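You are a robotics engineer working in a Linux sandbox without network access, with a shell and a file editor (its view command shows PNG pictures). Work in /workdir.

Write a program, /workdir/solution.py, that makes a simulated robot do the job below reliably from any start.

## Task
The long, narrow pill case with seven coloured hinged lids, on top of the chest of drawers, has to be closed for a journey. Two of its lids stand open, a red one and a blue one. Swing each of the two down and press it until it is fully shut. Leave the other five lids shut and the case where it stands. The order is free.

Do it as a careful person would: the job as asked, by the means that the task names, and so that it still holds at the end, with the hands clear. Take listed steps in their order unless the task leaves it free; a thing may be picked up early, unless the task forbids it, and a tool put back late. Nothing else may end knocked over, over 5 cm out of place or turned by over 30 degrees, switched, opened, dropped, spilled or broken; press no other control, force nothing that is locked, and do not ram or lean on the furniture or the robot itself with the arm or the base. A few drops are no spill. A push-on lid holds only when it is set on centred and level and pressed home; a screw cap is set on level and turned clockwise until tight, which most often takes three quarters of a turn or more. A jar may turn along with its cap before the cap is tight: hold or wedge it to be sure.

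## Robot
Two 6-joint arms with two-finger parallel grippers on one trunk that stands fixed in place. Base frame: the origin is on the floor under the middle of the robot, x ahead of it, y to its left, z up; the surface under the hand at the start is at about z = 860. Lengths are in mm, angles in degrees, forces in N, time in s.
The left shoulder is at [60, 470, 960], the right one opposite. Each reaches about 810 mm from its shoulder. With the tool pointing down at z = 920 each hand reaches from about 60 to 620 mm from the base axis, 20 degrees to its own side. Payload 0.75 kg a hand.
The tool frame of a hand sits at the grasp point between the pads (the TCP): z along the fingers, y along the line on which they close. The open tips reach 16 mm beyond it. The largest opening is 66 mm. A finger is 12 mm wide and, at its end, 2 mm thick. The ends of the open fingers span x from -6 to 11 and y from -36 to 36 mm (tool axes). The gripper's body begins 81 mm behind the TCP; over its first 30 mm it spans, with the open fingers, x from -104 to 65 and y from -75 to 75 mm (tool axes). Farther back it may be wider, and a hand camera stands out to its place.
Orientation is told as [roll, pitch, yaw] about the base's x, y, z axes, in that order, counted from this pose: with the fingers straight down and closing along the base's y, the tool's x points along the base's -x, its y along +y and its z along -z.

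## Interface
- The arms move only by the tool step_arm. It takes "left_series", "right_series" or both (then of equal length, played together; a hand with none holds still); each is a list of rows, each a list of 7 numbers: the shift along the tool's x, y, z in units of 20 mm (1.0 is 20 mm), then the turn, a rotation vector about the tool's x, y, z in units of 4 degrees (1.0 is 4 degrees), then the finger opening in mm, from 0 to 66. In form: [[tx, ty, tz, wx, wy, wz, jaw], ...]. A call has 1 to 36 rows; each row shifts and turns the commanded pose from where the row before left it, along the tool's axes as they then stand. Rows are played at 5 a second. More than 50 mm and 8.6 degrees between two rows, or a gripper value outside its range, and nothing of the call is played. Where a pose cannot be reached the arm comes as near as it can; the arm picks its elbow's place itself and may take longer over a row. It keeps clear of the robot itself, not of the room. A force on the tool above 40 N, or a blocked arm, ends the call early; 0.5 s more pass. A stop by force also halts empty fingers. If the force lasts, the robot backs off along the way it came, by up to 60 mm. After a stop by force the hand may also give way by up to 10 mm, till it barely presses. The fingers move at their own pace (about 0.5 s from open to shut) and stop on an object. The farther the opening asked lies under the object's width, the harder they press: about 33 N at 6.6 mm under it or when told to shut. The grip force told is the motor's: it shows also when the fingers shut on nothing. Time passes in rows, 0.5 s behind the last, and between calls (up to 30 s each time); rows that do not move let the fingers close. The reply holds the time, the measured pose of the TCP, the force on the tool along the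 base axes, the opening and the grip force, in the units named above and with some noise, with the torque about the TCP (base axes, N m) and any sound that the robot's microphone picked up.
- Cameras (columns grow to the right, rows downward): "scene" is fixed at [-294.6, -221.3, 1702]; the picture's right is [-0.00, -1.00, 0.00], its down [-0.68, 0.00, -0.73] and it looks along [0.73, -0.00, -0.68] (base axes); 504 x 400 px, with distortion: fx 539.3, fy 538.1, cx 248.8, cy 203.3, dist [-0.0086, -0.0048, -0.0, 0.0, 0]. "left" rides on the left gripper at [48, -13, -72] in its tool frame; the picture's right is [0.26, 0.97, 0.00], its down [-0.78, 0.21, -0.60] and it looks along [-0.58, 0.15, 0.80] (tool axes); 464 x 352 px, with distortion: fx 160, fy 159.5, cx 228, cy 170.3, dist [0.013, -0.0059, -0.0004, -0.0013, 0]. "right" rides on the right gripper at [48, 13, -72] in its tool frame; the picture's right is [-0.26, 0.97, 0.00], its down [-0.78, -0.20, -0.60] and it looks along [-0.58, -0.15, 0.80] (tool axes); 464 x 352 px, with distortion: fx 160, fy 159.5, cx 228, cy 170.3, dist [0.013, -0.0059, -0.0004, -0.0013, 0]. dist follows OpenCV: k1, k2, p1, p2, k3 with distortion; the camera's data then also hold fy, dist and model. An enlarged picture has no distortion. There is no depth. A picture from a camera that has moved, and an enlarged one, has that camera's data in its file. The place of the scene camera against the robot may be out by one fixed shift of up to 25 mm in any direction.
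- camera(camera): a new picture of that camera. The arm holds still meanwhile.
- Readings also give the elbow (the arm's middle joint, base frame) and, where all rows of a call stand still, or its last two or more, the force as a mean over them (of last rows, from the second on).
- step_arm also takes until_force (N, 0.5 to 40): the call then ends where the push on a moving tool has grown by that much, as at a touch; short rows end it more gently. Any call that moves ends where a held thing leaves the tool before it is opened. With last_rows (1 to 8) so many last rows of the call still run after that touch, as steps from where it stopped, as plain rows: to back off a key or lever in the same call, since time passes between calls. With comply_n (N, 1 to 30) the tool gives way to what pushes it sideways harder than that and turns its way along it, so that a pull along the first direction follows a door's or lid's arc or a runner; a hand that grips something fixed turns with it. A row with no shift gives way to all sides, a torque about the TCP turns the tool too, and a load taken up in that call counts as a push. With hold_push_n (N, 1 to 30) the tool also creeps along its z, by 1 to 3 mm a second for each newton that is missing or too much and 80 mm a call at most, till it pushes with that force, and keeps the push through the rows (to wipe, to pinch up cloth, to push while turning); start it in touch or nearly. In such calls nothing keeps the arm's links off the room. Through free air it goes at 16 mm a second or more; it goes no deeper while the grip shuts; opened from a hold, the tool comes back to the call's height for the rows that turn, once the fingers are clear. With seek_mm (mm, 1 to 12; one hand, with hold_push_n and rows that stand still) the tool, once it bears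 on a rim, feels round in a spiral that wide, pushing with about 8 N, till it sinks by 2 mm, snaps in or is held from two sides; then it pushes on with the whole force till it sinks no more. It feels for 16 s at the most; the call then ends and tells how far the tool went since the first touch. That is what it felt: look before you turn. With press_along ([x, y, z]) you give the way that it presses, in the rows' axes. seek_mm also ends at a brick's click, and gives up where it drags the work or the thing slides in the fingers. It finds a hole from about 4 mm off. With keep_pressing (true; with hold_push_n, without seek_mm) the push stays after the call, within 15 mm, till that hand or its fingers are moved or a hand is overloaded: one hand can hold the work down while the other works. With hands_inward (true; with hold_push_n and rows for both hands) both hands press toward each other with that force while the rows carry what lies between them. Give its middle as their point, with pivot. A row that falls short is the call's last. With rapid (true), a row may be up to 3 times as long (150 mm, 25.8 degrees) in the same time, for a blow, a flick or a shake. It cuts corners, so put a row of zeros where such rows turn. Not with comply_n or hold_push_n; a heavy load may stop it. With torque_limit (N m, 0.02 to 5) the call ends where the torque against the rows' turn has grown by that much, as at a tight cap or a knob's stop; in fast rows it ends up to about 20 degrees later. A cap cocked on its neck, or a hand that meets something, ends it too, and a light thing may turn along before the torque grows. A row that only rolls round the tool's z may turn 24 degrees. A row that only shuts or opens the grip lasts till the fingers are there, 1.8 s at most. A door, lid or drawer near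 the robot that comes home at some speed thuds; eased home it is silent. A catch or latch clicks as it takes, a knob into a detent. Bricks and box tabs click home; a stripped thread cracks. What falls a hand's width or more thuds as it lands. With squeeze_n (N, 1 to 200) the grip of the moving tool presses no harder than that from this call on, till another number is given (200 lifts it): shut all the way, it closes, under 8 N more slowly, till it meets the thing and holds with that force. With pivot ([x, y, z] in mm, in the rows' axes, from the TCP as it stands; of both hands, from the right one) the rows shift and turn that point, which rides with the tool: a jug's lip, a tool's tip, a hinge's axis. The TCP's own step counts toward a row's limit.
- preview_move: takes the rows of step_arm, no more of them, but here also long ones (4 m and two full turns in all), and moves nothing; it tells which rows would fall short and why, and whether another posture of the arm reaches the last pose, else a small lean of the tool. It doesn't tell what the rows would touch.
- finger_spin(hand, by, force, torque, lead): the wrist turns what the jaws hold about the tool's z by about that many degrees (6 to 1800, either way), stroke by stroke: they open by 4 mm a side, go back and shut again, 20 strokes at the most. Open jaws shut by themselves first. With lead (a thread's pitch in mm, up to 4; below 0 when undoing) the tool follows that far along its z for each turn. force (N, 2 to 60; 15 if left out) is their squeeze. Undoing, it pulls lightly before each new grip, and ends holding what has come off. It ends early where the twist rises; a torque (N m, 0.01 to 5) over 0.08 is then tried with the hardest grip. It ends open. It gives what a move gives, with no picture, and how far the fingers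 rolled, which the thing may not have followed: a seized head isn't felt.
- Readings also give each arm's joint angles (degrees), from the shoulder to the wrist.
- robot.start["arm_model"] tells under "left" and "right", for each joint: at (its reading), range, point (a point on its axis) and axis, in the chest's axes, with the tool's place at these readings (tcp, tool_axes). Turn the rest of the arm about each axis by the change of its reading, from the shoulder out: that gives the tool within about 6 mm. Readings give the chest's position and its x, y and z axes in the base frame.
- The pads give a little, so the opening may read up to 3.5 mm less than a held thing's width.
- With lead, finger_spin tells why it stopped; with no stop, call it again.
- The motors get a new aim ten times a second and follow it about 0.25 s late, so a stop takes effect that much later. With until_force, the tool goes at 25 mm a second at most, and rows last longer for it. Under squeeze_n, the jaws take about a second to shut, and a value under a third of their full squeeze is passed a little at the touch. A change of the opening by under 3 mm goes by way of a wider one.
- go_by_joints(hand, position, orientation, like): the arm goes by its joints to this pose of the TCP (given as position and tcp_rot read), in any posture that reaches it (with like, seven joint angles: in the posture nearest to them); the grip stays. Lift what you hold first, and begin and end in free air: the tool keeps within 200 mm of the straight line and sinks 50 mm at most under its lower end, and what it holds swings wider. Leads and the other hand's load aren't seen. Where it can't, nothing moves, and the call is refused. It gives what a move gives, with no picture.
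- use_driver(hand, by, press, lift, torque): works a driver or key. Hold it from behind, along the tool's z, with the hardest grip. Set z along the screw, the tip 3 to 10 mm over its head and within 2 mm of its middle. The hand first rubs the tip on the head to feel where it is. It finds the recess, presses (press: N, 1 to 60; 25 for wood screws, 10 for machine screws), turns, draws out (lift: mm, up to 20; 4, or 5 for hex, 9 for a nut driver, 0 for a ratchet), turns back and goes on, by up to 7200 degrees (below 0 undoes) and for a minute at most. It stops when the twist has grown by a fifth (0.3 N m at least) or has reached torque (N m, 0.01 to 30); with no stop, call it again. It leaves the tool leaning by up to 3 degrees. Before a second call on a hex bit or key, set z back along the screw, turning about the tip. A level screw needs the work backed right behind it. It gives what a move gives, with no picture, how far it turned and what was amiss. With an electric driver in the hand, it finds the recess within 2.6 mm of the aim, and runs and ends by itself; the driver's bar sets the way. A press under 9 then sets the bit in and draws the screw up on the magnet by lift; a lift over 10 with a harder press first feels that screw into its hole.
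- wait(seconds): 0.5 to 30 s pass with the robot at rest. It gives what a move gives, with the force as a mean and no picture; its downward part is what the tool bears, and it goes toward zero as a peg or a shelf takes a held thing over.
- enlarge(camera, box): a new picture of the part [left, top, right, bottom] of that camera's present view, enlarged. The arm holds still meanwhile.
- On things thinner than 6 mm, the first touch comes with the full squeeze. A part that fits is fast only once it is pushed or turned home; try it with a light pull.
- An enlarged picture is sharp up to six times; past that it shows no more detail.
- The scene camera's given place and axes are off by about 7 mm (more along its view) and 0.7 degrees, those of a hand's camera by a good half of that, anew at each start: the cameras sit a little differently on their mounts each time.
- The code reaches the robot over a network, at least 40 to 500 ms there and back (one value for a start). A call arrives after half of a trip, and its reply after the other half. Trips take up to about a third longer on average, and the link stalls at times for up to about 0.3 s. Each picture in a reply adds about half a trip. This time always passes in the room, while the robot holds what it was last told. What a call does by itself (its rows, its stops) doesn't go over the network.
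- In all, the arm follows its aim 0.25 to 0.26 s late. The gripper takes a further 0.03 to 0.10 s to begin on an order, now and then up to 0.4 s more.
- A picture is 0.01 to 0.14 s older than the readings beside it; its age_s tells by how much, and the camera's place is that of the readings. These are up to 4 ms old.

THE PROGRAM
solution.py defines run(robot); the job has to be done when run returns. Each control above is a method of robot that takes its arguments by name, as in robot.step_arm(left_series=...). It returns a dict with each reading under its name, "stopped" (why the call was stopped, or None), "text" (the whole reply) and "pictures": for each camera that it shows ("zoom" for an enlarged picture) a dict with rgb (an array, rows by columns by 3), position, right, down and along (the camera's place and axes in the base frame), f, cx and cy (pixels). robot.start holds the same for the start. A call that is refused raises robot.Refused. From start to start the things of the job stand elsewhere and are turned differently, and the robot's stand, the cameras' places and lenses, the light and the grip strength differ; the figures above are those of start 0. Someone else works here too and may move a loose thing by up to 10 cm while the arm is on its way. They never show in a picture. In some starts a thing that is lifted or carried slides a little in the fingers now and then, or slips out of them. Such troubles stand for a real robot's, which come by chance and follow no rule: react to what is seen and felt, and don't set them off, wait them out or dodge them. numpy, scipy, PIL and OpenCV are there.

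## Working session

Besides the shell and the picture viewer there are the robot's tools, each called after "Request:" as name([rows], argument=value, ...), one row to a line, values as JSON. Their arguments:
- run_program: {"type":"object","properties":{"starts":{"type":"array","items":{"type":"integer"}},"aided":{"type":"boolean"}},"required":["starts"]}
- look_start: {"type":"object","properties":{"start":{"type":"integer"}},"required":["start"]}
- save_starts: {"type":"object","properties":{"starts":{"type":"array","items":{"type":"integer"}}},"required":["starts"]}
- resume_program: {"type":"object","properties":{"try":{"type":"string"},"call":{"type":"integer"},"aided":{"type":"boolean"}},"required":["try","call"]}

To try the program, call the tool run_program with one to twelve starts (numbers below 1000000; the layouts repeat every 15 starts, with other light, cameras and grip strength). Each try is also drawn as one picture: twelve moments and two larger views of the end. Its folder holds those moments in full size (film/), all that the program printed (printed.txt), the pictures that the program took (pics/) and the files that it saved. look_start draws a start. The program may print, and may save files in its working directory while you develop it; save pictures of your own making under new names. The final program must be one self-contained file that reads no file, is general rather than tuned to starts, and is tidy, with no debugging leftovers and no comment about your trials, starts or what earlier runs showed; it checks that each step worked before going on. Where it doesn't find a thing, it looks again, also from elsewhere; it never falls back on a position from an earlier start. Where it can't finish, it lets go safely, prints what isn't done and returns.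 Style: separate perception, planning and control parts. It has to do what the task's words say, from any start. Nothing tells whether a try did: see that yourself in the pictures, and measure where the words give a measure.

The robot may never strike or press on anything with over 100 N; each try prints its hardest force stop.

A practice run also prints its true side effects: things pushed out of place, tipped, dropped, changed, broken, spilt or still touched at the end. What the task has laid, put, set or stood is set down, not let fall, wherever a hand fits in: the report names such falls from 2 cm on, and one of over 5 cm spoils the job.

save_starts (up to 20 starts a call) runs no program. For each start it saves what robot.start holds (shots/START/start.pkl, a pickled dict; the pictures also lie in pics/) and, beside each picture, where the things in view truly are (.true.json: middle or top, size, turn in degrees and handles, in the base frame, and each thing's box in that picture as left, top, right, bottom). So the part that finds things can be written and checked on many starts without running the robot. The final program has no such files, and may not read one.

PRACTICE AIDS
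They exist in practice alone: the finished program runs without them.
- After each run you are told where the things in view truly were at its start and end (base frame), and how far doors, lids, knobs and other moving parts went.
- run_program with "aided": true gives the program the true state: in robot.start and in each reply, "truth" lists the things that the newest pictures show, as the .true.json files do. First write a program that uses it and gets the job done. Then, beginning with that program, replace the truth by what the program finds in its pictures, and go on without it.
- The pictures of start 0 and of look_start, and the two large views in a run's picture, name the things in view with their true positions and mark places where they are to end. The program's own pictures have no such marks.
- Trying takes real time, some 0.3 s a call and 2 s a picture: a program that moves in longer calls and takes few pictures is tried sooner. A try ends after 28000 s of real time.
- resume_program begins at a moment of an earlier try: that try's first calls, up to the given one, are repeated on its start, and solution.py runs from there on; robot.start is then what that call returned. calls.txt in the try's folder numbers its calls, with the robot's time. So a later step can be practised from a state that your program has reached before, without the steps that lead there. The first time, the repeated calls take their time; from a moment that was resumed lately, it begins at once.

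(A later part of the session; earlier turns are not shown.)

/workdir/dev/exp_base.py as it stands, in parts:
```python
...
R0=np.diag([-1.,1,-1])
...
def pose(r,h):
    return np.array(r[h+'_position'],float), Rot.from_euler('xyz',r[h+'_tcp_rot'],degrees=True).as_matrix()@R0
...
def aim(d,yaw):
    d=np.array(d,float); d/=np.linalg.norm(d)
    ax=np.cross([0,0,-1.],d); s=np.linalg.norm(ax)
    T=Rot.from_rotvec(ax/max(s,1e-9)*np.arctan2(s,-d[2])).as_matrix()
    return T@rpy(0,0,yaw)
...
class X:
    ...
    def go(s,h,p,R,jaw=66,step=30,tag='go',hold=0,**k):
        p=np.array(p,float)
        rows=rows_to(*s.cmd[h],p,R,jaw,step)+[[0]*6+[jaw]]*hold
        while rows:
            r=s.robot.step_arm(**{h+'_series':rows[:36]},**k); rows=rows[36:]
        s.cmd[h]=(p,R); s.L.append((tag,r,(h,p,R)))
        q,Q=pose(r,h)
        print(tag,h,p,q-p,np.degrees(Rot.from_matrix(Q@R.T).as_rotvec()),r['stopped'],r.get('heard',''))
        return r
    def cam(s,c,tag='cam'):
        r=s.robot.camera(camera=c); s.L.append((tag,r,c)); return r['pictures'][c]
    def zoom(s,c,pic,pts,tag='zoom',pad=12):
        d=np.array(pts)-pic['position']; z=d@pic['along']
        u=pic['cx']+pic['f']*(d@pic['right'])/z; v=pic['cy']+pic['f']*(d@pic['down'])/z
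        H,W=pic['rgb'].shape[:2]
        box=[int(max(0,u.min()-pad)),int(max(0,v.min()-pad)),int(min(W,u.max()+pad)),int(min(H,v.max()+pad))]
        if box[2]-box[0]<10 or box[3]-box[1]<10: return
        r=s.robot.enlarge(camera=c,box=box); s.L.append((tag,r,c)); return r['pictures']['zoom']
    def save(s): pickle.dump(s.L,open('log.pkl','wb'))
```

View /workdir/pics/m0.png

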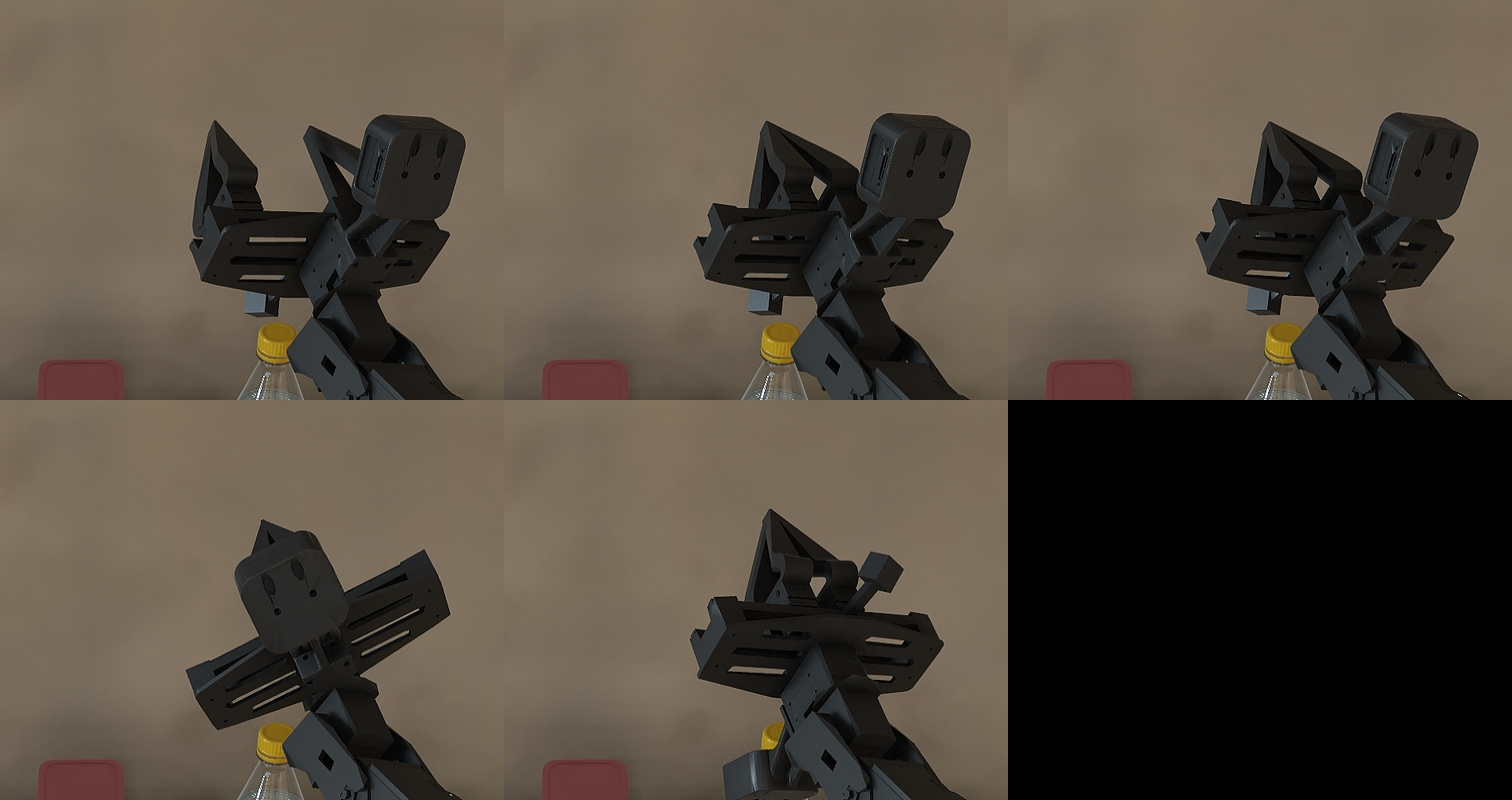

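```bash
cd /workdir; python3 - <<'E'
s=open('dev/exp_base.py').read()
s=s.replace("""        while rows:
            r=s.robot.step_arm(**{h+'_series':rows[:36]},**k); rows=rows[36:]
        s.cmd[h]=(p,R); s.L.append((tag,r,(h,p,R)))
""","""        s.cmd[h]=(p,R)
        while rows:
            r=s.robot.step_arm(**{h+'_series':rows[:36]},**k); rows=rows[36:]
            if 'out of reach' in r['text'] or r['stopped']:
                print('SHORT',[l for l in r['text'].split('\\n') if 'reach' in l]); s.cmd[h]=pose(r,h); break
        s.L.append((tag,r,(h,p,R)))
""").replace("        print(tag,h,p,q-p","        if tag!='lag': print(tag,h,p,q-p")
open('dev/exp_base.py','w').write(s)
E
cat dev/exp_base.py > solution.py; cat >> solution.py <<'E'
def run(robot):
    x=X(robot)
    sc=x.st['pictures']['scene']
    x.go('left',[150,200,1100],R0)
    x.go('left',[300,700,1150],R0)
    c=np.array([370,-60,1040.])
    v=c-sc['position']; v/=np.linalg.norm(v)
    d=np.array([1,0,-.25]); d-=v*(d@v); d/=np.linalg.norm(d)
    x.go('right',[400,-130,1130],aim([1,0.3,-1],0))
    e=np.cross(d,v)
    Rb=np.stack([e if e[2]<0 else -e,np.cross(d,e if e[2]<0 else -e),d],1)
    for yaw,jaw in[(0,0),(45,0),(90,0),(90,66),(135,0),(180,0)]:
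        R=Rb@Rot.from_euler('z',-yaw,degrees=True).as_matrix()
        r=x.go('right',c+d*100,R,jaw,hold=4); print(r['right_joint angles'])
        x.zoom('scene',sc,[c+d*130,c-d*150,c+e*115,c-e*115],tag=f'hand{yaw}_{jaw}',pad=5)
    x.go('right',c+d*100,Rb@Rot.from_euler('z',-90,degrees=True).as_matrix())
    x.go('right',[400,-130,1130],aim([1,0.3,-1],0))
    x.go('right',[380,-150,1100],R0)
    rng=np.random.default_rng(0)
    for base,R in[([380,-130,1020],R0),([480,-80,1030],aim([.3,.25,-1],50))]:
        p=np.array(base,float); x.go('right',p,R,0)
        for k in range(14):
            d=rng.normal(size=3); d/=np.linalg.norm(d)
            if (p+d*32-base)@d>40: d=-d
            for i in range(4):
                p=p+d*8; x.go('right',p,R,0,step=8,tag='lag')
    x.save()
E
```

```text
(no output)
```

Request:
run_program(starts=[2], aided=true)

```text
start 2: the program ran to its end; ended at 156 s after 132 calls; force stops 0; side effects: none; picture: runs/005_start2/film.png
truly, at the start (base frame, mm): Monday lid middle [407.0, -180.0, 904.0], turned to 110.0 degrees (shut 0.0, open 125.0); Friday lid middle [385.0, -79.0, 904.0], turned to 110.0 degrees (shut 0.0, open 125.0); mug middle [410.0, 130.0, 907.0], turned -70.0 degrees; teacup middle [390.0, -280.0, 891.0], turned -110.0 degrees; Sunday lid middle [403.0, -22.0, 884.0], turned to -0.0 degrees (shut 0.0, open 125.0); Tuesday lid middle [431.0, -149.0, 884.0], turned to -0.0 degrees (shut 0.0, open 125.0); Saturday lid middle [409.0, -47.0, 884.0], turned to -0.0 degrees (shut 0.0, open 125.0); Wednesday lid middle [426.0, -123.0, 884.0], turned to -0.0 degrees (shut 0.0, open 125.0); Thursday lid middle [420.0, -98.0, 884.0], turned to -0.0 degrees (shut 0.0, open 125.0); lid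 middle [570.0, -260.0, 1070.0], turned -90.0 degrees; pill box middle [419.0, -98.0, 871.0], turned 102.0 degrees; water bottle middle [570.0, -260.0, 966.0], turned -90.0 degrees; milk jug middle [440.0, -430.0, 910.0], turned -170.0 degrees; teaspoon middle [350.0, 300.0, 867.0], turned 100.0 degrees; mug middle [580.0, 80.0, 907.0], turned -120.0 degrees; kettle switch middle [443.0, 343.0, 898.0], turned to 0.0 degrees (shut 0.0, open 14.0)
truly, at the end (base frame, mm): Monday lid middle [407.0, -180.0, 904.0], turned to 110.0 degrees (shut 0.0, open 125.0); Friday lid middle [385.0, -79.0, 904.0], turned to 110.0 degrees (shut 0.0, open 125.0); Saturday lid middle [409.0, -47.0, 884.0], turned to -0.0 degrees (shut 0.0, open 125.0); Sunday lid middle [403.0, -22.0, 884.0], turned to -0.0 degrees (shut 0.0, open 125.0); Thursday lid middle [420.0, -98.0, 884.0], turned to -0.0 degrees (shut 0.0, open 125.0); Friday tablet middle [413.0, -73.0, 866.0], turned 111.0 degrees; Wednesday lid middle [426.0, -123.0, 884.0], turned to -0.0 degrees (shut 0.0, open 125.0); pill box middle [419.0, -98.0, 871.0], turned 102.0 degrees; Thursday tablet middle [419.0, -98.0, 866.0], turned 111.0 degrees; Tuesday lid middle [431.0, -149.0, 884.0], turned to -0.0 degrees (shut 0.0, open 125.0); lid middle [640.0, -100.0, 967.0], turned -90.0 degrees; mug middle [410.0, 130.0, 907.0], turned -70.0 degrees; mug middle [580.0, 80.0, 907.0], turned -120.0 degrees; tea tin middle [640.0, -100.0, 916.0], turned -90.0 degrees; water bottle middle [570.0, -260.0, 966.0], turned -90.0 degrees; teacup middle [390.0, -280.0, 891.0], turned -110.0 degrees
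truly, parts that move: Monday lid turns from 0 (shut) to 125 (open) degrees: 110 at the start, 110 to 110 on the way, 110 at the end; Friday lid turns from 0 (shut) to 125 (open) degrees: 110 at the start, 110 to 110 on the way, 110 at the end; Sunday lid turns from 0 (shut) to 125 (open) degrees: -0 at the start, -0 to -0 on the way, -0 at the end; Tuesday lid turns from 0 (shut) to 125 (open) degrees: -0 at the start, -0 to -0 on the way, -0 at the end; Saturday lid turns from 0 (shut) to 125 (open) degrees: -0 at the start, -0 to -0 on the way, -0 at the end; Wednesday lid turns from 0 (shut) to 125 (open) degrees: -0 at the start, -0 to -0 on the way, -0 at the end; Thursday lid turns from 0 (shut) to 125 (open) degrees: -0 at the start, -0 to -0 on the way, -0 at the end; kettle switch turns from 0 (shut) to 14 (open) degrees: 0 at the start, 0 to 0 on the way, 0 at the end
go left [ 150.  200. 1100.] [ 1.8 -2.9 -3. ] [0.4 0.  0.1] None 
go left [ 300.  700. 1150.] [-2.3  1.2 -7.8] [-1.4 -0.2  0.2] None 
go right [ 400. -130. 1130.] [ 0.5 -1.4 -2.6] [-0.3  0.8 -0.4] None 
go right [ 467.7  -41.6 1029.4] [-0.3 -2.3  3.1] [-0.   0.2  0.1] None 
[61.4, 25.7, 0.0, 94.5, -106.1, 53.1, 161.2]
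go right [ 467.7  -41.6 1029.4] [ 0.3 -1.5  1.4] [ 0.3  0.3 -0.1] None 
[61.4, 26.1, 0.0, 94.0, -105.9, 53.3, 116.4]
go right [ 467.7  -41.6 1029.4] [ 0.5 -1.1  1.5] [ 0.4  0.4 -0.2] None 
[61.4, 26.1, 0.0, 93.8, -105.7, 53.3, 71.3]
go right [ 467.7  -41.6 1029.4] [ 0.7 -0.7  0.8] [ 0.3  0.4 -0.2] None 
[61.5, 26.3, 0.0, 93.8, -105.7, 53.4, 71.2]
go right [ 467.7  -41.6 1029.4] [ 0.4 -0.2  1.8] [ 0.4  0.1 -0.2] None 
[61.5, 26.3, 0.0, 93.7, -106.1, 53.6, 26.6]
go right [ 467.7  -41.6 1029.4] [ 0.4 -0.   1.2] [ 0.2  0.1 -0.2] None 
[61.5, 26.4, 0.0, 93.8, -106.0, 53.5, -18.5]
go right [ 467.7  -41.6 1029.4] [0.2 0.3 0.4] [-0.3  0.1  0.1] None 
go right [ 400. -130. 1130.] [  1.    4.5 -13.6] [-1.5  0.8  0.3] None 
go right [ 380. -150. 1100.] [-1.7  0.3  1.3] [ 0.2 -0.4  0. ] None 
go right [ 380. -130. 1020.] [-1.5 -0.1  7.1] [ 0.4 -0.2  0. ] None 
go right [ 480.  -80. 1030.] [-2.3 -1.8  1.3] [-0.4  0.7 -0.1] None
```

```bash
cd /workdir; cat > /tmp/a.py <<'E'
import pickle,numpy as np,cv2,sys
sys.path.insert(0,'dev')
from exp_base import *
L=pickle.load(open('runs/005_start2/log.pkl','rb'))
ims=[]
for i,(t,r,c) in enumerate(L):
    if t.startswith('hand'):
        pic=r['pictures']['zoom']; p,R=pose(L[i-1][1],'right')
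        v=p-R[:,2]*100-pic['position']; v/=np.linalg.norm(v); e=np.cross(R[:,2],v); e/=np.linalg.norm(e)
        print(t,R.T@e,R.T@v)
        k=2.2
        zz,ee=np.meshgrid(np.arange(-240,40,1/k),np.arange(-120,120,1/k))
        X=p+zz[...,None]*R[:,2]+ee[...,None]*e-pic['position']; z=X@pic['along']
        im=cv2.remap(pic['rgb'][:,:,::-1],(pic['cx']+pic['f']*(X@pic['right'])/z).astype('f4'),(pic['cy']+pic['f']*(X@pic['down'])/z).astype('f4'),cv2.INTER_CUBIC)
        im=(255*(im/255)**.6).astype('u1')
        for a in range(-240,41,20): cv2.line(im,(int((a+240)*k),0),(int((a+240)*k),1000),(0,255,255) if a%100 else (0,0,255),1)
        for a in range(-120,121,20): cv2.line(im,(0,int((a+120)*k)),(1000,int((a+120)*k)),(0,255,255) if a%100 else (0,0,255),1)
        cv2.putText(im,t,(5,25),0,.8,(255,255,255),2)
        ims.append(im)
cv2.imwrite('pics/m0.png',np.vstack([np.hstack(ims[i*3:i*3+3]) for i in range(2)]))
E
python3 /tmp/a.py
```

```text
hand0_0 [ 1. -0.  0.] [-0. -1. -0.]
hand45_0 [0.7 0.7 0. ] [ 0.7 -0.7  0. ]
hand90_0 [ 0.  1. -0.] [ 1. -0.  0.]
hand90_66 [0. 1. 0.] [ 1. -0.  0.]
hand135_0 [-0.7  0.7  0. ] [0.7 0.7 0. ]
hand180_0 [-1.  0.  0.] [0. 1. 0.]
```

View /workdir/pics/m0.png

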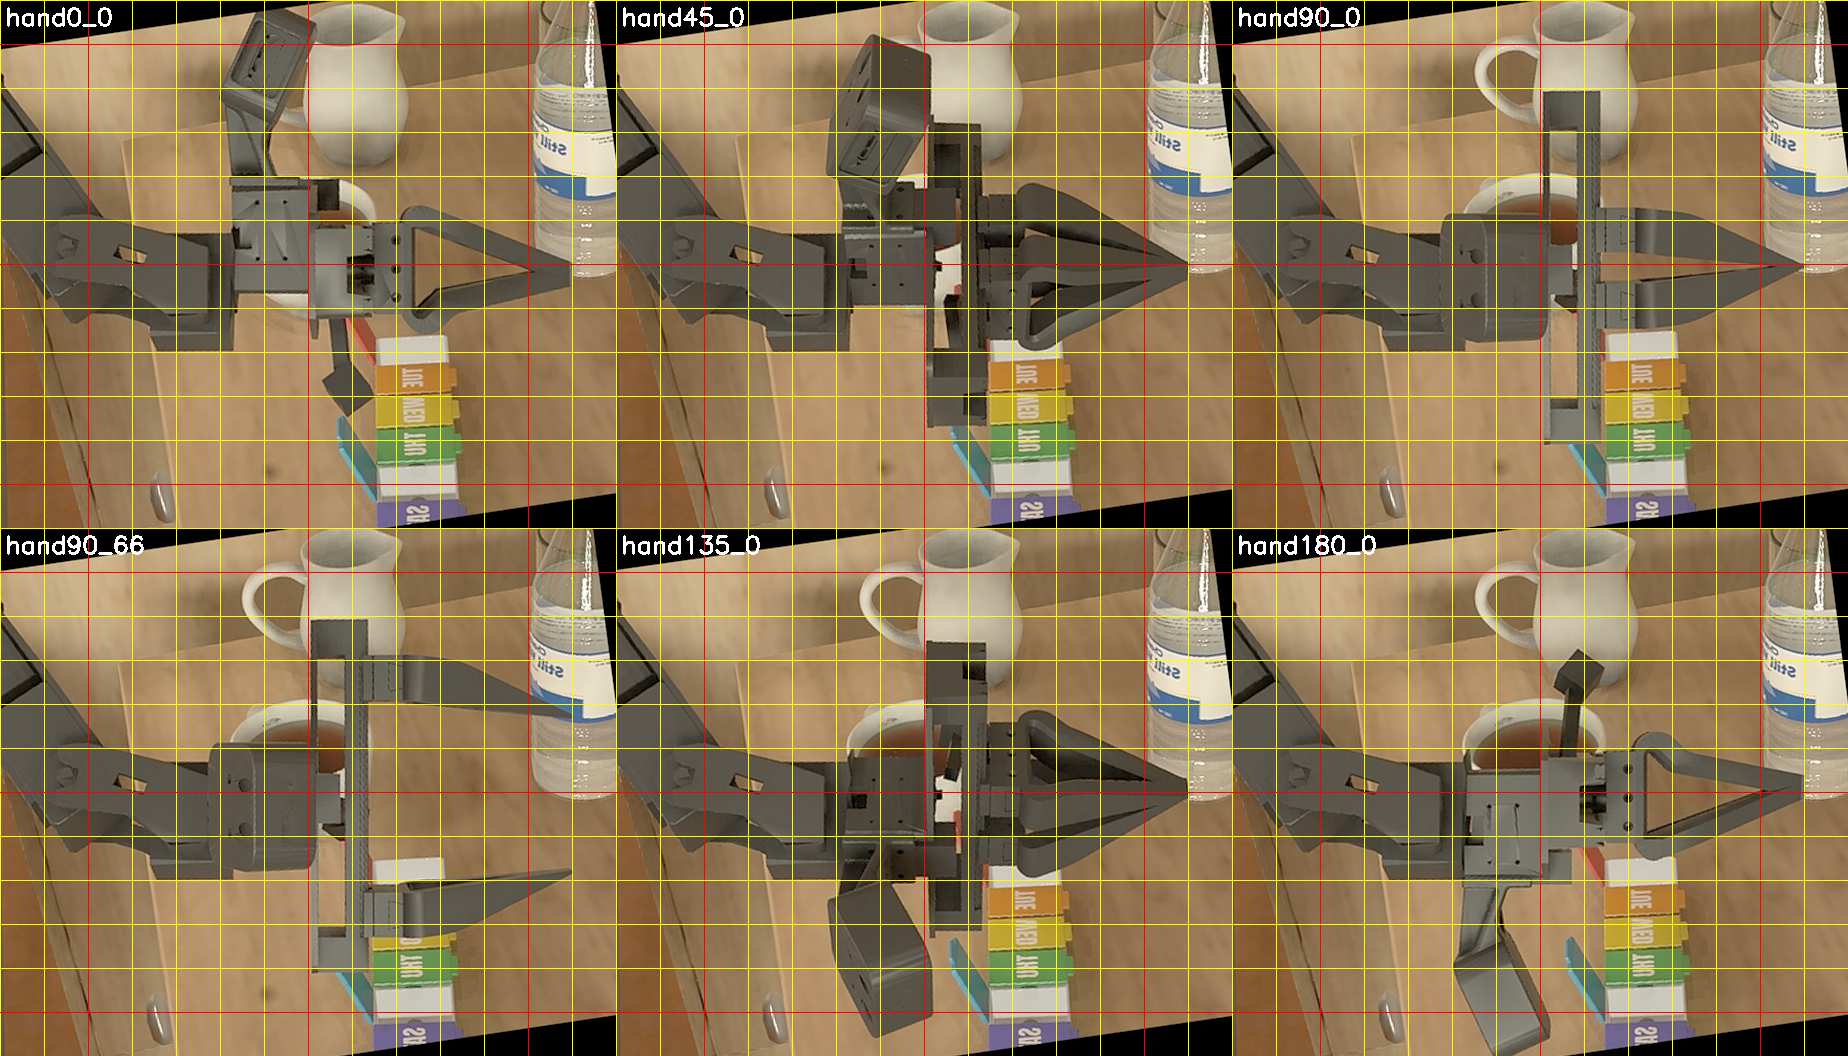

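```bash
cd /workdir; cat > dev/kin.py <<'E'
import numpy as np
def ik(p,R,side=-1):
    S=np.array([60,470*side,960.]); U,F,H=305.9,300.,200.
    w=p-H*R[:,2]-S; hd=np.arctan2(w[1],w[0]); r=np.hypot(w[0],w[1]); D=np.linalg.norm(w)
    el=np.arctan2(w[2],r)+np.arccos((U*U+D*D-F*F)/(2*U*D))
    rad=np.array([np.cos(hd),np.sin(hd),0]); E=U*(np.cos(el)*rad+np.sin(el)*np.array([0,0,1]))
    f=(w-E)/F; n=np.array([-rad[1],rad[0],0]); b=np.cross(f,R[:,2]); j6=np.arctan2(np.linalg.norm(b),f@R[:,2]); b/=np.linalg.norm(b)
    j5=np.arctan2(np.cross(n,b)@f,n@b); j7=np.arctan2(np.cross(b,R[:,1])@R[:,2],b@R[:,1])
    return np.degrees([hd,np.pi/2-el,np.arccos(E@f/U),j5,j6,j7])+[0,-11.31,11.31,0,0,0]
E
cat > /tmp/a.py <<'E'
import pickle,numpy as np,cv2,sys
sys.path.insert(0,'dev')
from exp_base import *
from kin import ik
np.set_printoptions(precision=2,suppress=True,linewidth=200)
L=pickle.load(open('runs/005_start2/log.pkl','rb'))
prev=None
for i,(t,r,c) in enumerate(L):
    if t=='lag':
        qc=ik(c[1],c[2]); qm=ik(*pose(r,'right')); 
        if prev is not None and (i<50 or i>105): print('dq',(qc-prev)[[0,1,2,4]],'err',(qm-qc)[[0,1,2,4]],'xyz',pose(r,'right')[0]-c[1])
        prev=qc
print(qm,r['right_joint angles'])
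E
python3 /tmp/a.py
```

```text
dq [-0.27  0.07 -1.58  1.51] err [ 0.05 -0.24 -0.04  0.13] xyz [-1.12  0.17  2.11]
dq [-0.27  0.12 -1.66  1.54] err [ 0.18 -0.34  0.22 -0.02] xyz [-2.13  0.56  1.62]
dq [-0.27  0.18 -1.75  1.58] err [ 0.08 -0.39  0.24  0.01] xyz [-1.74 -0.15  1.92]
dq [ 0.67  0.81 -0.42 -0.39] err [-0.35 -0.41  0.31  0.38] xyz [-0.26 -3.7   1.74]
dq [ 0.66  0.84 -0.48 -0.36] err [-0.31 -0.24 -0.01  0.6 ] xyz [ 0.02 -3.34  2.06]
dq [ 0.65  0.87 -0.53 -0.33] err [-0.11 -0.35  0.28  0.28] xyz [-1.1  -2.09  1.48]
dq [ 0.64  0.9  -0.59 -0.3 ] err [-0.15 -0.41  0.32  0.37] xyz [-1.32 -2.53  1.8 ]
dq [-0.18  1.76 -2.24  0.49] err [ 0.07 -0.5   0.49 -0.14] xyz [-1.85 -0.44  1.7 ]
dq [-0.18  1.82 -2.39  0.57] err [ 0.14 -0.18 -0.09  0.12] xyz [-1.48  0.85  2.  ]
dq [-0.17  1.9  -2.57  0.67] err [-0.01 -0.01 -0.31  0.17] xyz [-0.11  0.44  1.7 ]
dq [-0.17  1.99 -2.77  0.79] err [ 0.12 -0.04 -0.39  0.36] xyz [-1.14  0.73  2.4 ]
dq [ 0.33 -2.16  3.64 -1.48] err [-0.25  2.23 -0.83  0.5 ] xyz [  3.03   0.97 -15.33]
dq [ 0.34 -2.02  3.34 -1.32] err [-0.41  2.17 -0.81  0.47] xyz [  4.3    0.   -14.67]
dq [ 0.35 -1.91  3.1  -1.19] err [-0.29  2.11 -0.84  0.56] xyz [  3.38   0.63 -13.7 ]
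dq [ 0.36 -1.82  2.9  -1.08] err [-0.28  2.01 -0.65  0.4 ] xyz [  3.05   0.87 -13.54]
dq [ 0.59 -1.24  2.7  -1.46] err [-0.24  1.73 -0.27  0.24] xyz [  2.28   0.23 -12.97]
dq [ 0.6  -1.17  2.56 -1.39] err [-0.24  1.9  -0.65  0.44] xyz [  2.61   0.89 -12.3 ]
dq [ 0.61 -1.1   2.44 -1.34] err [-0.31  1.84 -0.67  0.51] xyz [  2.83   0.35 -11.54]
dq [ 0.62 -1.04  2.33 -1.29] err [-0.26  1.71 -0.45  0.36] xyz [  2.36   0.21 -11.47]
dq [-0.24  1.57 -2.94  1.37] err [-0.    0.03  0.29 -0.12] xyz [-0.61 -0.3  -1.79]
dq [-0.23  1.64 -3.09  1.44] err [ 0.13 -0.31  0.23 -0.07] xyz [-1.67  0.3   1.39]
dq [-0.22  1.73 -3.26  1.53] err [ 0.17 -0.33  0.22 -0.04] xyz [-2.04  0.49  1.67]
dq [-0.21  1.83 -3.47  1.64] err [ 0.06 -0.09 -0.16  0.1 ] xyz [-0.71  0.68  1.65]
dq [-0.29 -1.85  2.83 -0.98] err [ 0.05  1.8  -0.43  0.32] xyz [  0.51   2.07 -12.97]
dq [-0.3  -1.78  2.67 -0.89] err [ 0.22  2.   -0.81  0.51] xyz [  0.03   3.66 -12.38]
dq [-0.31 -1.72  2.53 -0.81] err [ 0.13  2.08 -0.62  0.23] xyz [  0.95   3.45 -13.79]
dq [-0.32 -1.67  2.41 -0.74] err [ 0.16  2.15 -0.97  0.51] xyz [  1.07   3.95 -12.3 ]
dq [-0.93  0.46 -1.04  0.59] err [ 0.15  1.51  0.27 -0.09] xyz [ -0.64   1.66 -13.6 ]
dq [-0.93  0.49 -1.1   0.61] err [ 0.08  1.05  0.54 -0.25] xyz [ -0.75   0.77 -11.31]
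dq [ 0.87 -0.43  1.29 -0.83] err [-0.36  2.23 -0.86  0.75] xyz [  3.69   0.59 -16.59]
dq [ 0.88 -0.39  1.22 -0.8 ] err [-0.28  2.48 -1.16  0.79] xyz [  3.91   1.94 -17.1 ]
dq [ 0.88 -0.35  1.15 -0.77] err [-0.34  2.42 -1.33  1.  ] xyz [  4.12   1.38 -15.62]
dq [-0.1   1.79 -3.27  1.47] err [-0.26  0.54  0.09  0.17] xyz [ 0.85 -1.02 -5.96]
dq [-0.1   1.89 -3.48  1.58] err [-0.14  0.04 -0.3   0.46] xyz [-0.13 -0.71  0.99]
dq [-0.09  2.01 -3.73  1.72] err [-0.07  0.06 -0.24  0.37] xyz [-0.4  -0.31  0.44]
dq [-0.09  2.17 -4.06  1.88] err [ 0.02  0.03 -0.07  0.24] xyz [-0.97  0.19 -0.21]
dq [-0.63  1.42 -1.94  0.5 ] err [ 0.12 -0.1   0.02  0.28] xyz [-1.91  0.37  0.56]
dq [-0.62  1.5  -2.1   0.58] err [ 0.25 -0.04 -0.18  0.52] xyz [-2.85  1.05  0.93]
dq [-0.61  1.58 -2.28  0.68] err [ 0.19  0.01 -0.14  0.33] xyz [-1.99  1.03  0.4 ]
dq [-0.6   1.69 -2.5   0.8 ] err [ 0.19  0.14 -0.43  0.6 ] xyz [-2.23  1.21  0.57]
dq [ 0.46 -0.78  2.67 -1.88] err [-0.27  0.92 -0.92  0.81] xyz [ 1.67 -0.77 -4.62]
dq [ 0.47 -0.65  2.43 -1.77] err [-0.13  1.6  -1.23  0.95] xyz [ 1.47  1.06 -9.8 ]
dq [ 0.47 -0.55  2.24 -1.68] err [-0.16  2.18 -0.81  0.75] xyz [  1.47   0.88 -18.18]
dq [ 0.47 -0.46  2.08 -1.6 ] err [-0.16  2.47 -0.93  0.78] xyz [  1.78   1.   -20.36]
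dq [ 0.24 -1.71  2.1  -0.39] err [-0.21  2.5  -1.01  0.82] xyz [  2.32   0.93 -19.94]
dq [ 0.25 -1.65  1.97 -0.31] err [-0.15  2.78 -1.62  1.15] xyz [  2.76   2.26 -19.02]
dq [ 0.25 -1.6   1.85 -0.24] err [-0.29  2.95 -1.95  1.2 ] xyz [  4.61   2.18 -18.3 ]
dq [ 0.26 -1.55  1.74 -0.17] err [-0.39  2.6  -1.34  0.82] xyz [  4.65   1.11 -18.08]
dq [ 0.62  1.5  -2.62  1.14] err [-0.36  1.08 -0.08  0.18] xyz [  2.25  -1.05 -10.53]
dq [ 0.61  1.59 -2.8   1.23] err [-0.32 -0.05  0.17  0.05] xyz [ 0.96 -1.91 -0.78]
dq [ 0.59  1.7  -3.01  1.34] err [-0.33 -0.06  0.27 -0.04] xyz [ 1.06 -1.98 -1.13]
dq [ 0.58  1.83 -3.28  1.48] err [-0.41 -0.1   0.1   0.17] xyz [ 1.47 -2.64  0.12]
dq [ 0.15 -1.49  3.83 -2.33] err [-0.41  1.7  -1.49  1.06] xyz [ 3.61 -0.04 -9.05]
dq [ 0.15 -1.31  3.5  -2.17] err [-0.26  2.23 -0.43  0.48] xyz [  2.16   0.15 -20.32]
dq [ 0.16 -1.18  3.24 -2.05] err [-0.26  2.3  -0.62  0.59] xyz [  2.21   0.24 -19.79]
dq [ 0.16 -1.06  3.03 -1.96] err [-0.31  2.69 -1.48  1.06] xyz [  3.45   1.14 -18.57]
[48.69 31.39 60.55 -3.19 69.29 -0.68] [48.7, 31.5, 0.0, 60.5, -3.2, 69.3, -0.7]
```

```bash
mkdir -p /workdir/src; cd /workdir; cat > src/a_head.py <<'E'
"""Shut the two open lids of a weekly pill case.

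The hand cameras find the case and map the free space round it.  For each open lid a
posture is chosen that keeps the arm clear of the things nearby; the shut fingers go
down behind the lid, swing it over its hinge and press it home.  Lengths are in mm.
"""
from dataclasses import dataclass

import cv2
import numpy as np
from scipy import ndimage
from scipy.spatial.transform import Rotation

UP = np.array([0.0, 0.0, 1.0])
TOOL_DOWN = np.diag([-1.0, 1.0, -1.0])   # tool axes at roll = pitch = yaw = 0
SURFACE_Z = 860.0                        # top of the chest of drawers
E
cat > src/b_geometry.py <<'E'


# ======================================================================================
# Geometry: poses, the arm and the hand
# ======================================================================================

def unit(v):
    return v / np.maximum(np.linalg.norm(v, axis=-1, keepdims=True), 1e-9)


def dot(a, b):
    return np.sum(a * b, axis=-1)


def turn_z(angle):
    return Rotation.from_rotvec(np.multiply.outer(angle, UP)).as_matrix()


def wrap(angle):
    return (angle + np.pi) % (2 * np.pi) - np.pi


@dataclass
class Pose:
    """A frame, or a stack of frames: axes are the columns of R, the origin is p."""
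    R: np.ndarray
    p: np.ndarray

    def __matmul__(self, other):
        return Pose(self.R @ other.R, self.p + (self.R @ other.p[..., None])[..., 0])

    def __getitem__(self, index):
        return Pose(self.R[index], self.p[index])

    def inverse(self):
        Rt = np.swapaxes(self.R, -1, -2)
        return Pose(Rt, -(Rt @ self.p[..., None])[..., 0])

    def place(self, points):
        """Points given in this frame, told in the parent frame."""
        return points @ np.swapaxes(self.R, -1, -2) + self.p[..., None, :]

    def shifted(self, shift):
        return Pose(self.R, self.p + shift)


def attitude(direction, yaw):
    """Tool axes for fingers that point along direction, turned by yaw about it."""
    axis = np.cross(-UP, direction)
    tilt = np.arctan2(np.linalg.norm(axis, axis=-1), -direction[..., 2])
    lean = Rotation.from_rotvec(unit(axis) * tilt[..., None]).as_matrix()
    return lean @ turn_z(yaw) @ TOOL_DOWN


def yaw_of(R):
    """The yaw that attitude() takes to give these axes."""
    flat = attitude(R[..., 2], np.zeros(R.shape[:-2]))
    return np.arctan2(dot(R[..., 1], flat[..., 0]), dot(R[..., 1], flat[..., 1]))


FINGERTIP = np.array([2.5, 0.0, 16.0])   # middle of the shut fingers' end, tool axes
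FINGER_LENGTH = 71.0                     # from the end to the widest place
FINGER_END = np.array([5.5, 2.0])        # half sizes of the shut pair along x and y ...
FINGER_ROOT = np.array([27.0, 26.0])     # ... and at its widest place
JAW_OPEN = 66.0


def finger_corners(back, jaw=0.0):
    """Corners of the fingers' cross-section, that far back from their end."""
    half = FINGER_END + (FINGER_ROOT - FINGER_END) * min(back / FINGER_LENGTH, 1.0)
    return np.array([FINGERTIP + [sx * half[0], sy * (half[1] + jaw / 2), -back]
                     for sx in (-1, 1) for sy in (-1, 1)])


def hand_spheres(side, jaw):
    """Centres (tool axes) and radii of balls that together cover the hand."""
    balls = []
    for back in (3, 12, 22, 34, 46, 58, 71, 85):
        radius = 2.0 + 0.12 * back
        for corner in finger_corners(back, jaw):
            inward = np.sign(corner - FINGERTIP) * [0.7 * radius, 0.7 * radius, 0]
            balls.append([*(corner - inward), radius])
    for y in np.linspace(-66, 66, 7):                                # the fingers' rail
        balls += [[x, y, -89, 17] for x in (-24, -5, 14)]
    balls.append([55, -14 * side, -85, 14])                          # hand camera
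    balls += [[-14, 0, -120, 35], [-52, 0, -130, 20]]                # motor and bracket
    balls += [[x, y, z, 21] for x, z in ((-77, -123), (-96, -116)) for y in (-11, 11)]
    balls += [[0, 0, z, 38] for z in (-150, -175, -200)]             # wrist
    balls = np.array(balls)
    return balls[:, :3], balls[:, 3]


class Arm:
    """Closed-form kinematics of one arm, elbow up, built from the robot's own model."""

    STRETCH_RESERVE = 14.0
    LINK_RADIUS = 34.0

    def __init__(self, name, start):
        model = start["arm_model"][name]
        points = np.array(model["point"])
        self.name = name
        self.side = 1 if name == "left" else -1
        self.shoulder = np.array(start["chest position"]) + points[1]
        self.upper = np.linalg.norm(points[3] - points[1])
        self.fore = np.linalg.norm(points[5] - points[3])
        self.hand = np.linalg.norm(np.array(model["tcp"]) - points[5])
        moving = [0, 1, 3, 4, 5, 6]
        tool = Pose(np.array(model["tool_axes"]).T, np.array(start["chest position"]) + model["tcp"])
        zero = np.radians(model["at"])[moving] - self.solve(tool)[0]
        zero[[0, 3, 4, 5]] = 0.0
        self.limits = np.radians(model["range"])[moving] - zero[:, None]
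        self.limits[4, 0] = 0.15       # the wrist stays bent one way, off its singular posture

    def solve(self, tool):
        """Joint angles, elbow and wrist for tool poses."""
        along = tool.R[..., 2]
        wrist = tool.p - self.hand * along
        span = wrist - self.shoulder
        length = np.linalg.norm(span, axis=-1)
        outward = unit(span * [1, 1, 0])
        opening = (self.upper ** 2 + length ** 2 - self.fore ** 2) / (2 * self.upper * length)
        rise = np.arcsin(span[..., 2] / length) + np.arccos(np.clip(opening, -1, 1))
        upper = np.cos(rise)[..., None] * outward + np.sin(rise)[..., None] * UP
        elbow = self.shoulder + self.upper * upper
        fore = unit(wrist - elbow)
        hinge, bend = np.cross(UP, outward), unit(np.cross(fore, along))
        joints = np.stack([
            np.arctan2(outward[..., 1], outward[..., 0]),
            np.pi / 2 - rise,
            np.arccos(np.clip(dot(upper, fore), -1, 1)),
            np.arctan2(dot(np.cross(hinge, bend), fore), dot(hinge, bend)),
            np.arccos(np.clip(dot(fore, along), -1, 1)),
            np.arctan2(dot(np.cross(bend, tool.R[..., 1]), along), dot(bend, tool.R[..., 1])),
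        ], axis=-1)
        return joints, elbow, wrist

    def reaches(self, tool, reserve=1.0):
        """Whether poses lie within the arm's stretch and its joints' ranges, with a reserve."""
        joints, _, wrist = self.solve(tool)
        margin = reserve * np.radians([10, 4, 4, 20, 6, 20])
        inside = (joints > self.limits[:, 0] + margin) & (joints < self.limits[:, 1] - margin)
        stretch = np.linalg.norm(wrist - self.shoulder, axis=-1)
        longest = self.upper + self.fore - max(reserve * self.STRETCH_RESERVE, 3.0)
        return inside.all(axis=-1) & (stretch < longest) & (stretch > 200)

    def spheres(self, tool, jaw):
        """Centres (base frame) and radii of balls that cover the hand and the forearm."""
        centres, radii = hand_spheres(self.side, jaw)
        _, elbow, wrist = self.solve(tool)
        share = np.linspace(0.1, 1.0, 9)[:, None]
        forearm = wrist[..., None, :] + share * (elbow - wrist)[..., None, :]
        return (np.concatenate([tool.place(centres), forearm], axis=-2),
                np.concatenate([radii, np.full(len(share), self.LINK_RADIUS)]))

    def path(self, start, end, step=30.0, turn=np.radians(7)):
        """Poses along the straight way, rolling the way round that the last joint allows."""
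        joints = self.solve(start)[0], self.solve(end)[0]
        roll = (joints[1][0] - joints[1][5]) - (joints[0][0] - joints[0][5])
        yaw = yaw_of(start.R)
        roll += wrap(yaw_of(end.R) - yaw - roll)
        lean = np.arccos(np.clip(start.R[:, 2] @ end.R[:, 2], -1, 1))
        count = int(np.ceil(max(np.linalg.norm(end.p - start.p) / step,
                                1.1 * np.hypot(roll, lean) / turn, 1)))
        share = np.arange(1, count + 1) / count
        along = unit(start.R[:, 2] + share[:, None] * (end.R[:, 2] - start.R[:, 2]))
        return Pose(attitude(along, yaw + share * roll), start.p + share[:, None] * (end.p - start.p))
E
cat > dev/exp1.py <<'E'

import pickle
def rd(r,h): return Pose(Rotation.from_euler('xyz',r[h+'_tcp_rot'],degrees=True).as_matrix()@TOOL_DOWN,np.array(r[h+'_position'],float))
def run(robot):
    st=robot.start; L=[('start',st,None)]
    arms={h:Arm(h,st) for h in('left','right')}
    cmd={h:rd(st,h) for h in arms}; last={h:st for h in arms}
    def go(h,P,jaw=66):
        path=arms[h].path(cmd[h],P); rows=[]; c=cmd[h]
        for i in range(len(path.p)):
            s=c.inverse()@path[i]; c=path[i]
            rows.append([*(s.p/20),*(np.degrees(Rotation.from_matrix(s.R).as_rotvec())/4),jaw])
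        rows+=[[0]*6+[jaw]]*2
        cmd[h]=P
        while rows:
            r=robot.step_arm(**{h+'_series':rows[:36]}); rows=rows[36:]
            if 'out of reach' in r['text'] or r['stopped']:
                print('SHORT',r['stopped'],[l for l in r['text'].split('\n') if 'reach' in l]); cmd[h]=rd(r,h); break
        last[h]=r; L.append(('go',r,(h,P.R,P.p)))
    T={x['name']:x for x in st['truth']['things']} if isinstance(st['truth'],dict) else {x['name']:x for x in st['truth']}
    m,f=[np.array(T[k]['pivot']) for k in('Monday lid','Friday lid')] if 'Monday lid' in T and 'Friday lid' in T else (None,None)
    if 'pill box' in T:
        c=np.array(T['pill box']['centre']); a=np.radians(T['pill box']['yaw'])
    else:
        ex=unit(f-m); a=np.arctan2(ex[1],ex[0]); c=m+ex*78-21*np.cross(UP,ex)-12*UP
    case=Pose(turn_z(a),c)
    corners=case.place(np.array([[x,y,z] for x in(-95,95) for y,z in((-25,-11),(-25,13),(21,-11),(38,56))]))
    def shot(h,tag):
        r=robot.camera(camera=h); L.append((tag,r,(h,last.get(h)))); pic=r['pictures'][h]
        d=corners-pic['position']; z=d@pic['along']
        u=pic['cx']+pic['f']*(d@pic['right'])/z; v=pic['cy']+pic['f']*(d@pic['down'])/z
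        H,W=pic['rgb'].shape[:2]; pad=25
        box=[int(max(0,u.min()-pad)),int(max(0,v.min()-pad)),int(min(W,u.max()+pad)),int(min(H,v.max()+pad))]
        if box[2]-box[0]>10 and box[3]-box[1]>10:
            L.append((tag+'_zoom',robot.enlarge(camera=h,box=box),(h,last.get(h))))
    mounts={}
    for h in arms:
        p=st['pictures'][h]; mounts[h]=cmd[h].inverse()@Pose(np.stack([p['right'],p['down'],p['along']],1),p['position'])
    def station(h,wish,zs=(1135,1160,1190),minz=1115,jaw=66,xmax=1e9):
        g=np.stack(np.meshgrid(np.arange(200,620,25.),np.arange(-450,250,25.),zs),-1).reshape(-1,3)
        g=g[np.linalg.norm(g[:,:2]-wish[:2],axis=1)<200]
        rng=np.random.default_rng(0); n=30000
        p=g[rng.integers(len(g),size=n)]
        d=unit(unit(c-p)+rng.normal(size=(n,3))*.35); P=Pose(attitude(d,rng.uniform(-np.pi,np.pi,n)),p)
        P=P[arms[h].reaches(P)&(d[:,2]<-.6)]
        C=P@mounts[h]; q=C.inverse().place(corners); u=q[...,0]/q[...,2]*160+228; v=q[...,1]/q[...,2]*160+170
        ok=((u>60)&(u<404)&(v>25)&(v<125)&(q[...,2]>0)).all(1)
        P=P[ok]; C=C[ok]
        s,rad=arms[h].spheres(P,jaw); ok=((s[...,2]-rad).min(1)>minz)&((s[...,0]+rad).max(1)<xmax); P=P[ok]; C=C[ok]
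        if not len(P.p): print('no station'); return None
        j=arms[h].solve(P)[0]; j0=arms[h].solve(cmd[h])[0]
        cost=np.linalg.norm(C.p-wish,axis=1)+10*np.abs(j[:,5]-j0[5])
        i=cost.argmin(); print(h,np.round(wish-c),np.round(C.p[i]-c),np.round(np.degrees(j[i])),len(cost)); return P[i]
    for h in arms:
        P=cmd[h]; out=unit((arms[h].shoulder-P.p)*[1,1,0])
        r=np.linalg.norm((arms[h].shoulder-P.p)[:2])
        go(h,Pose(P.R,np.array([*(P.p+out*max(0,r-400))[:2],1140])))
    go('right',Pose(TOOL_DOWN,np.array([300,-470,1140.])))
    for o in([0,220,330],):
        P=station('left',c+o)
        if P is not None: go('left',P); shot('left','survey')
    go('left',Pose(TOOL_DOWN,np.array([250,350,1140.])))
    shot('scene','survey')
    for o in([20,-200,330],[-200,0,330],[0,150,330],[100,0,330]):
        P=station('right',c+o)
        if P is not None: go('right',P); shot('right','survey')
    P=station('right',c+[-100,0,330]); go('right',P,0); shot('right','shut')
    P=station('right',c+[-120,40,170],zs=(1000,1020,1040),minz=980,jaw=0,xmax=520)
    if P is not None:
        go('right',Pose(P.R,np.array([*P.p[:2],1130])) if arms['right'].reaches(Pose(P.R,np.array([*P.p[:2],1130]))) else Pose(P.R,np.array([*P.p[:2],1090])),0)
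        go('right',P,0); shot('right','close')
    pickle.dump((L,case.R,case.p),open('log.pkl','wb'))
E
cat src/a_head.py src/b_geometry.py dev/exp1.py > solution.py
python3 - <<'E'
import sys,pickle; sys.path.insert(0,'/workdir')
from solution import *
st=pickle.load(open('/workdir/shots/1/start.pkl','rb'))
for h in('left','right'):
    a=Arm(h,st); print(a.upper,a.fore,a.hand,np.degrees(a.limits).round(), np.degrees(a.solve(rd(st,h))[0]).round(1),st[h+'_joint angles'])
R=attitude(unit(np.array([.3,.2,-1])),np.array(1.0)); print(yaw_of(R),R[:,2])
E
```

```text
305.86823960653385 299.9862163500183 199.72052974093577 [[-175.  175.]
 [ -93.   81.]
 [  -9.  167.]
 [-175.  175.]
 [   9.  126.]
 [-175.  175.]] [-6.360e+01  4.800e+01  2.920e+01  1.000e-01  1.036e+02 -6.340e+01] [63.6, 36.8, 0.0, 40.4, 0.0, 103.6, 63.4]
305.86313932868734 300.0038166423887 199.81326282306688 [[-175.  175.]
 [ -93.   81.]
 [  -9.  167.]
 [-175.  175.]
 [   9.  126.]
 [-175.  175.]] [31.6  4.1 87.9 -0.1 88.6 31.5] [31.6, -7.2, 0.0, 99.2, 0.0, 88.6, 31.5]
1.0 [ 0.28221626  0.18814417 -0.94072087]
```

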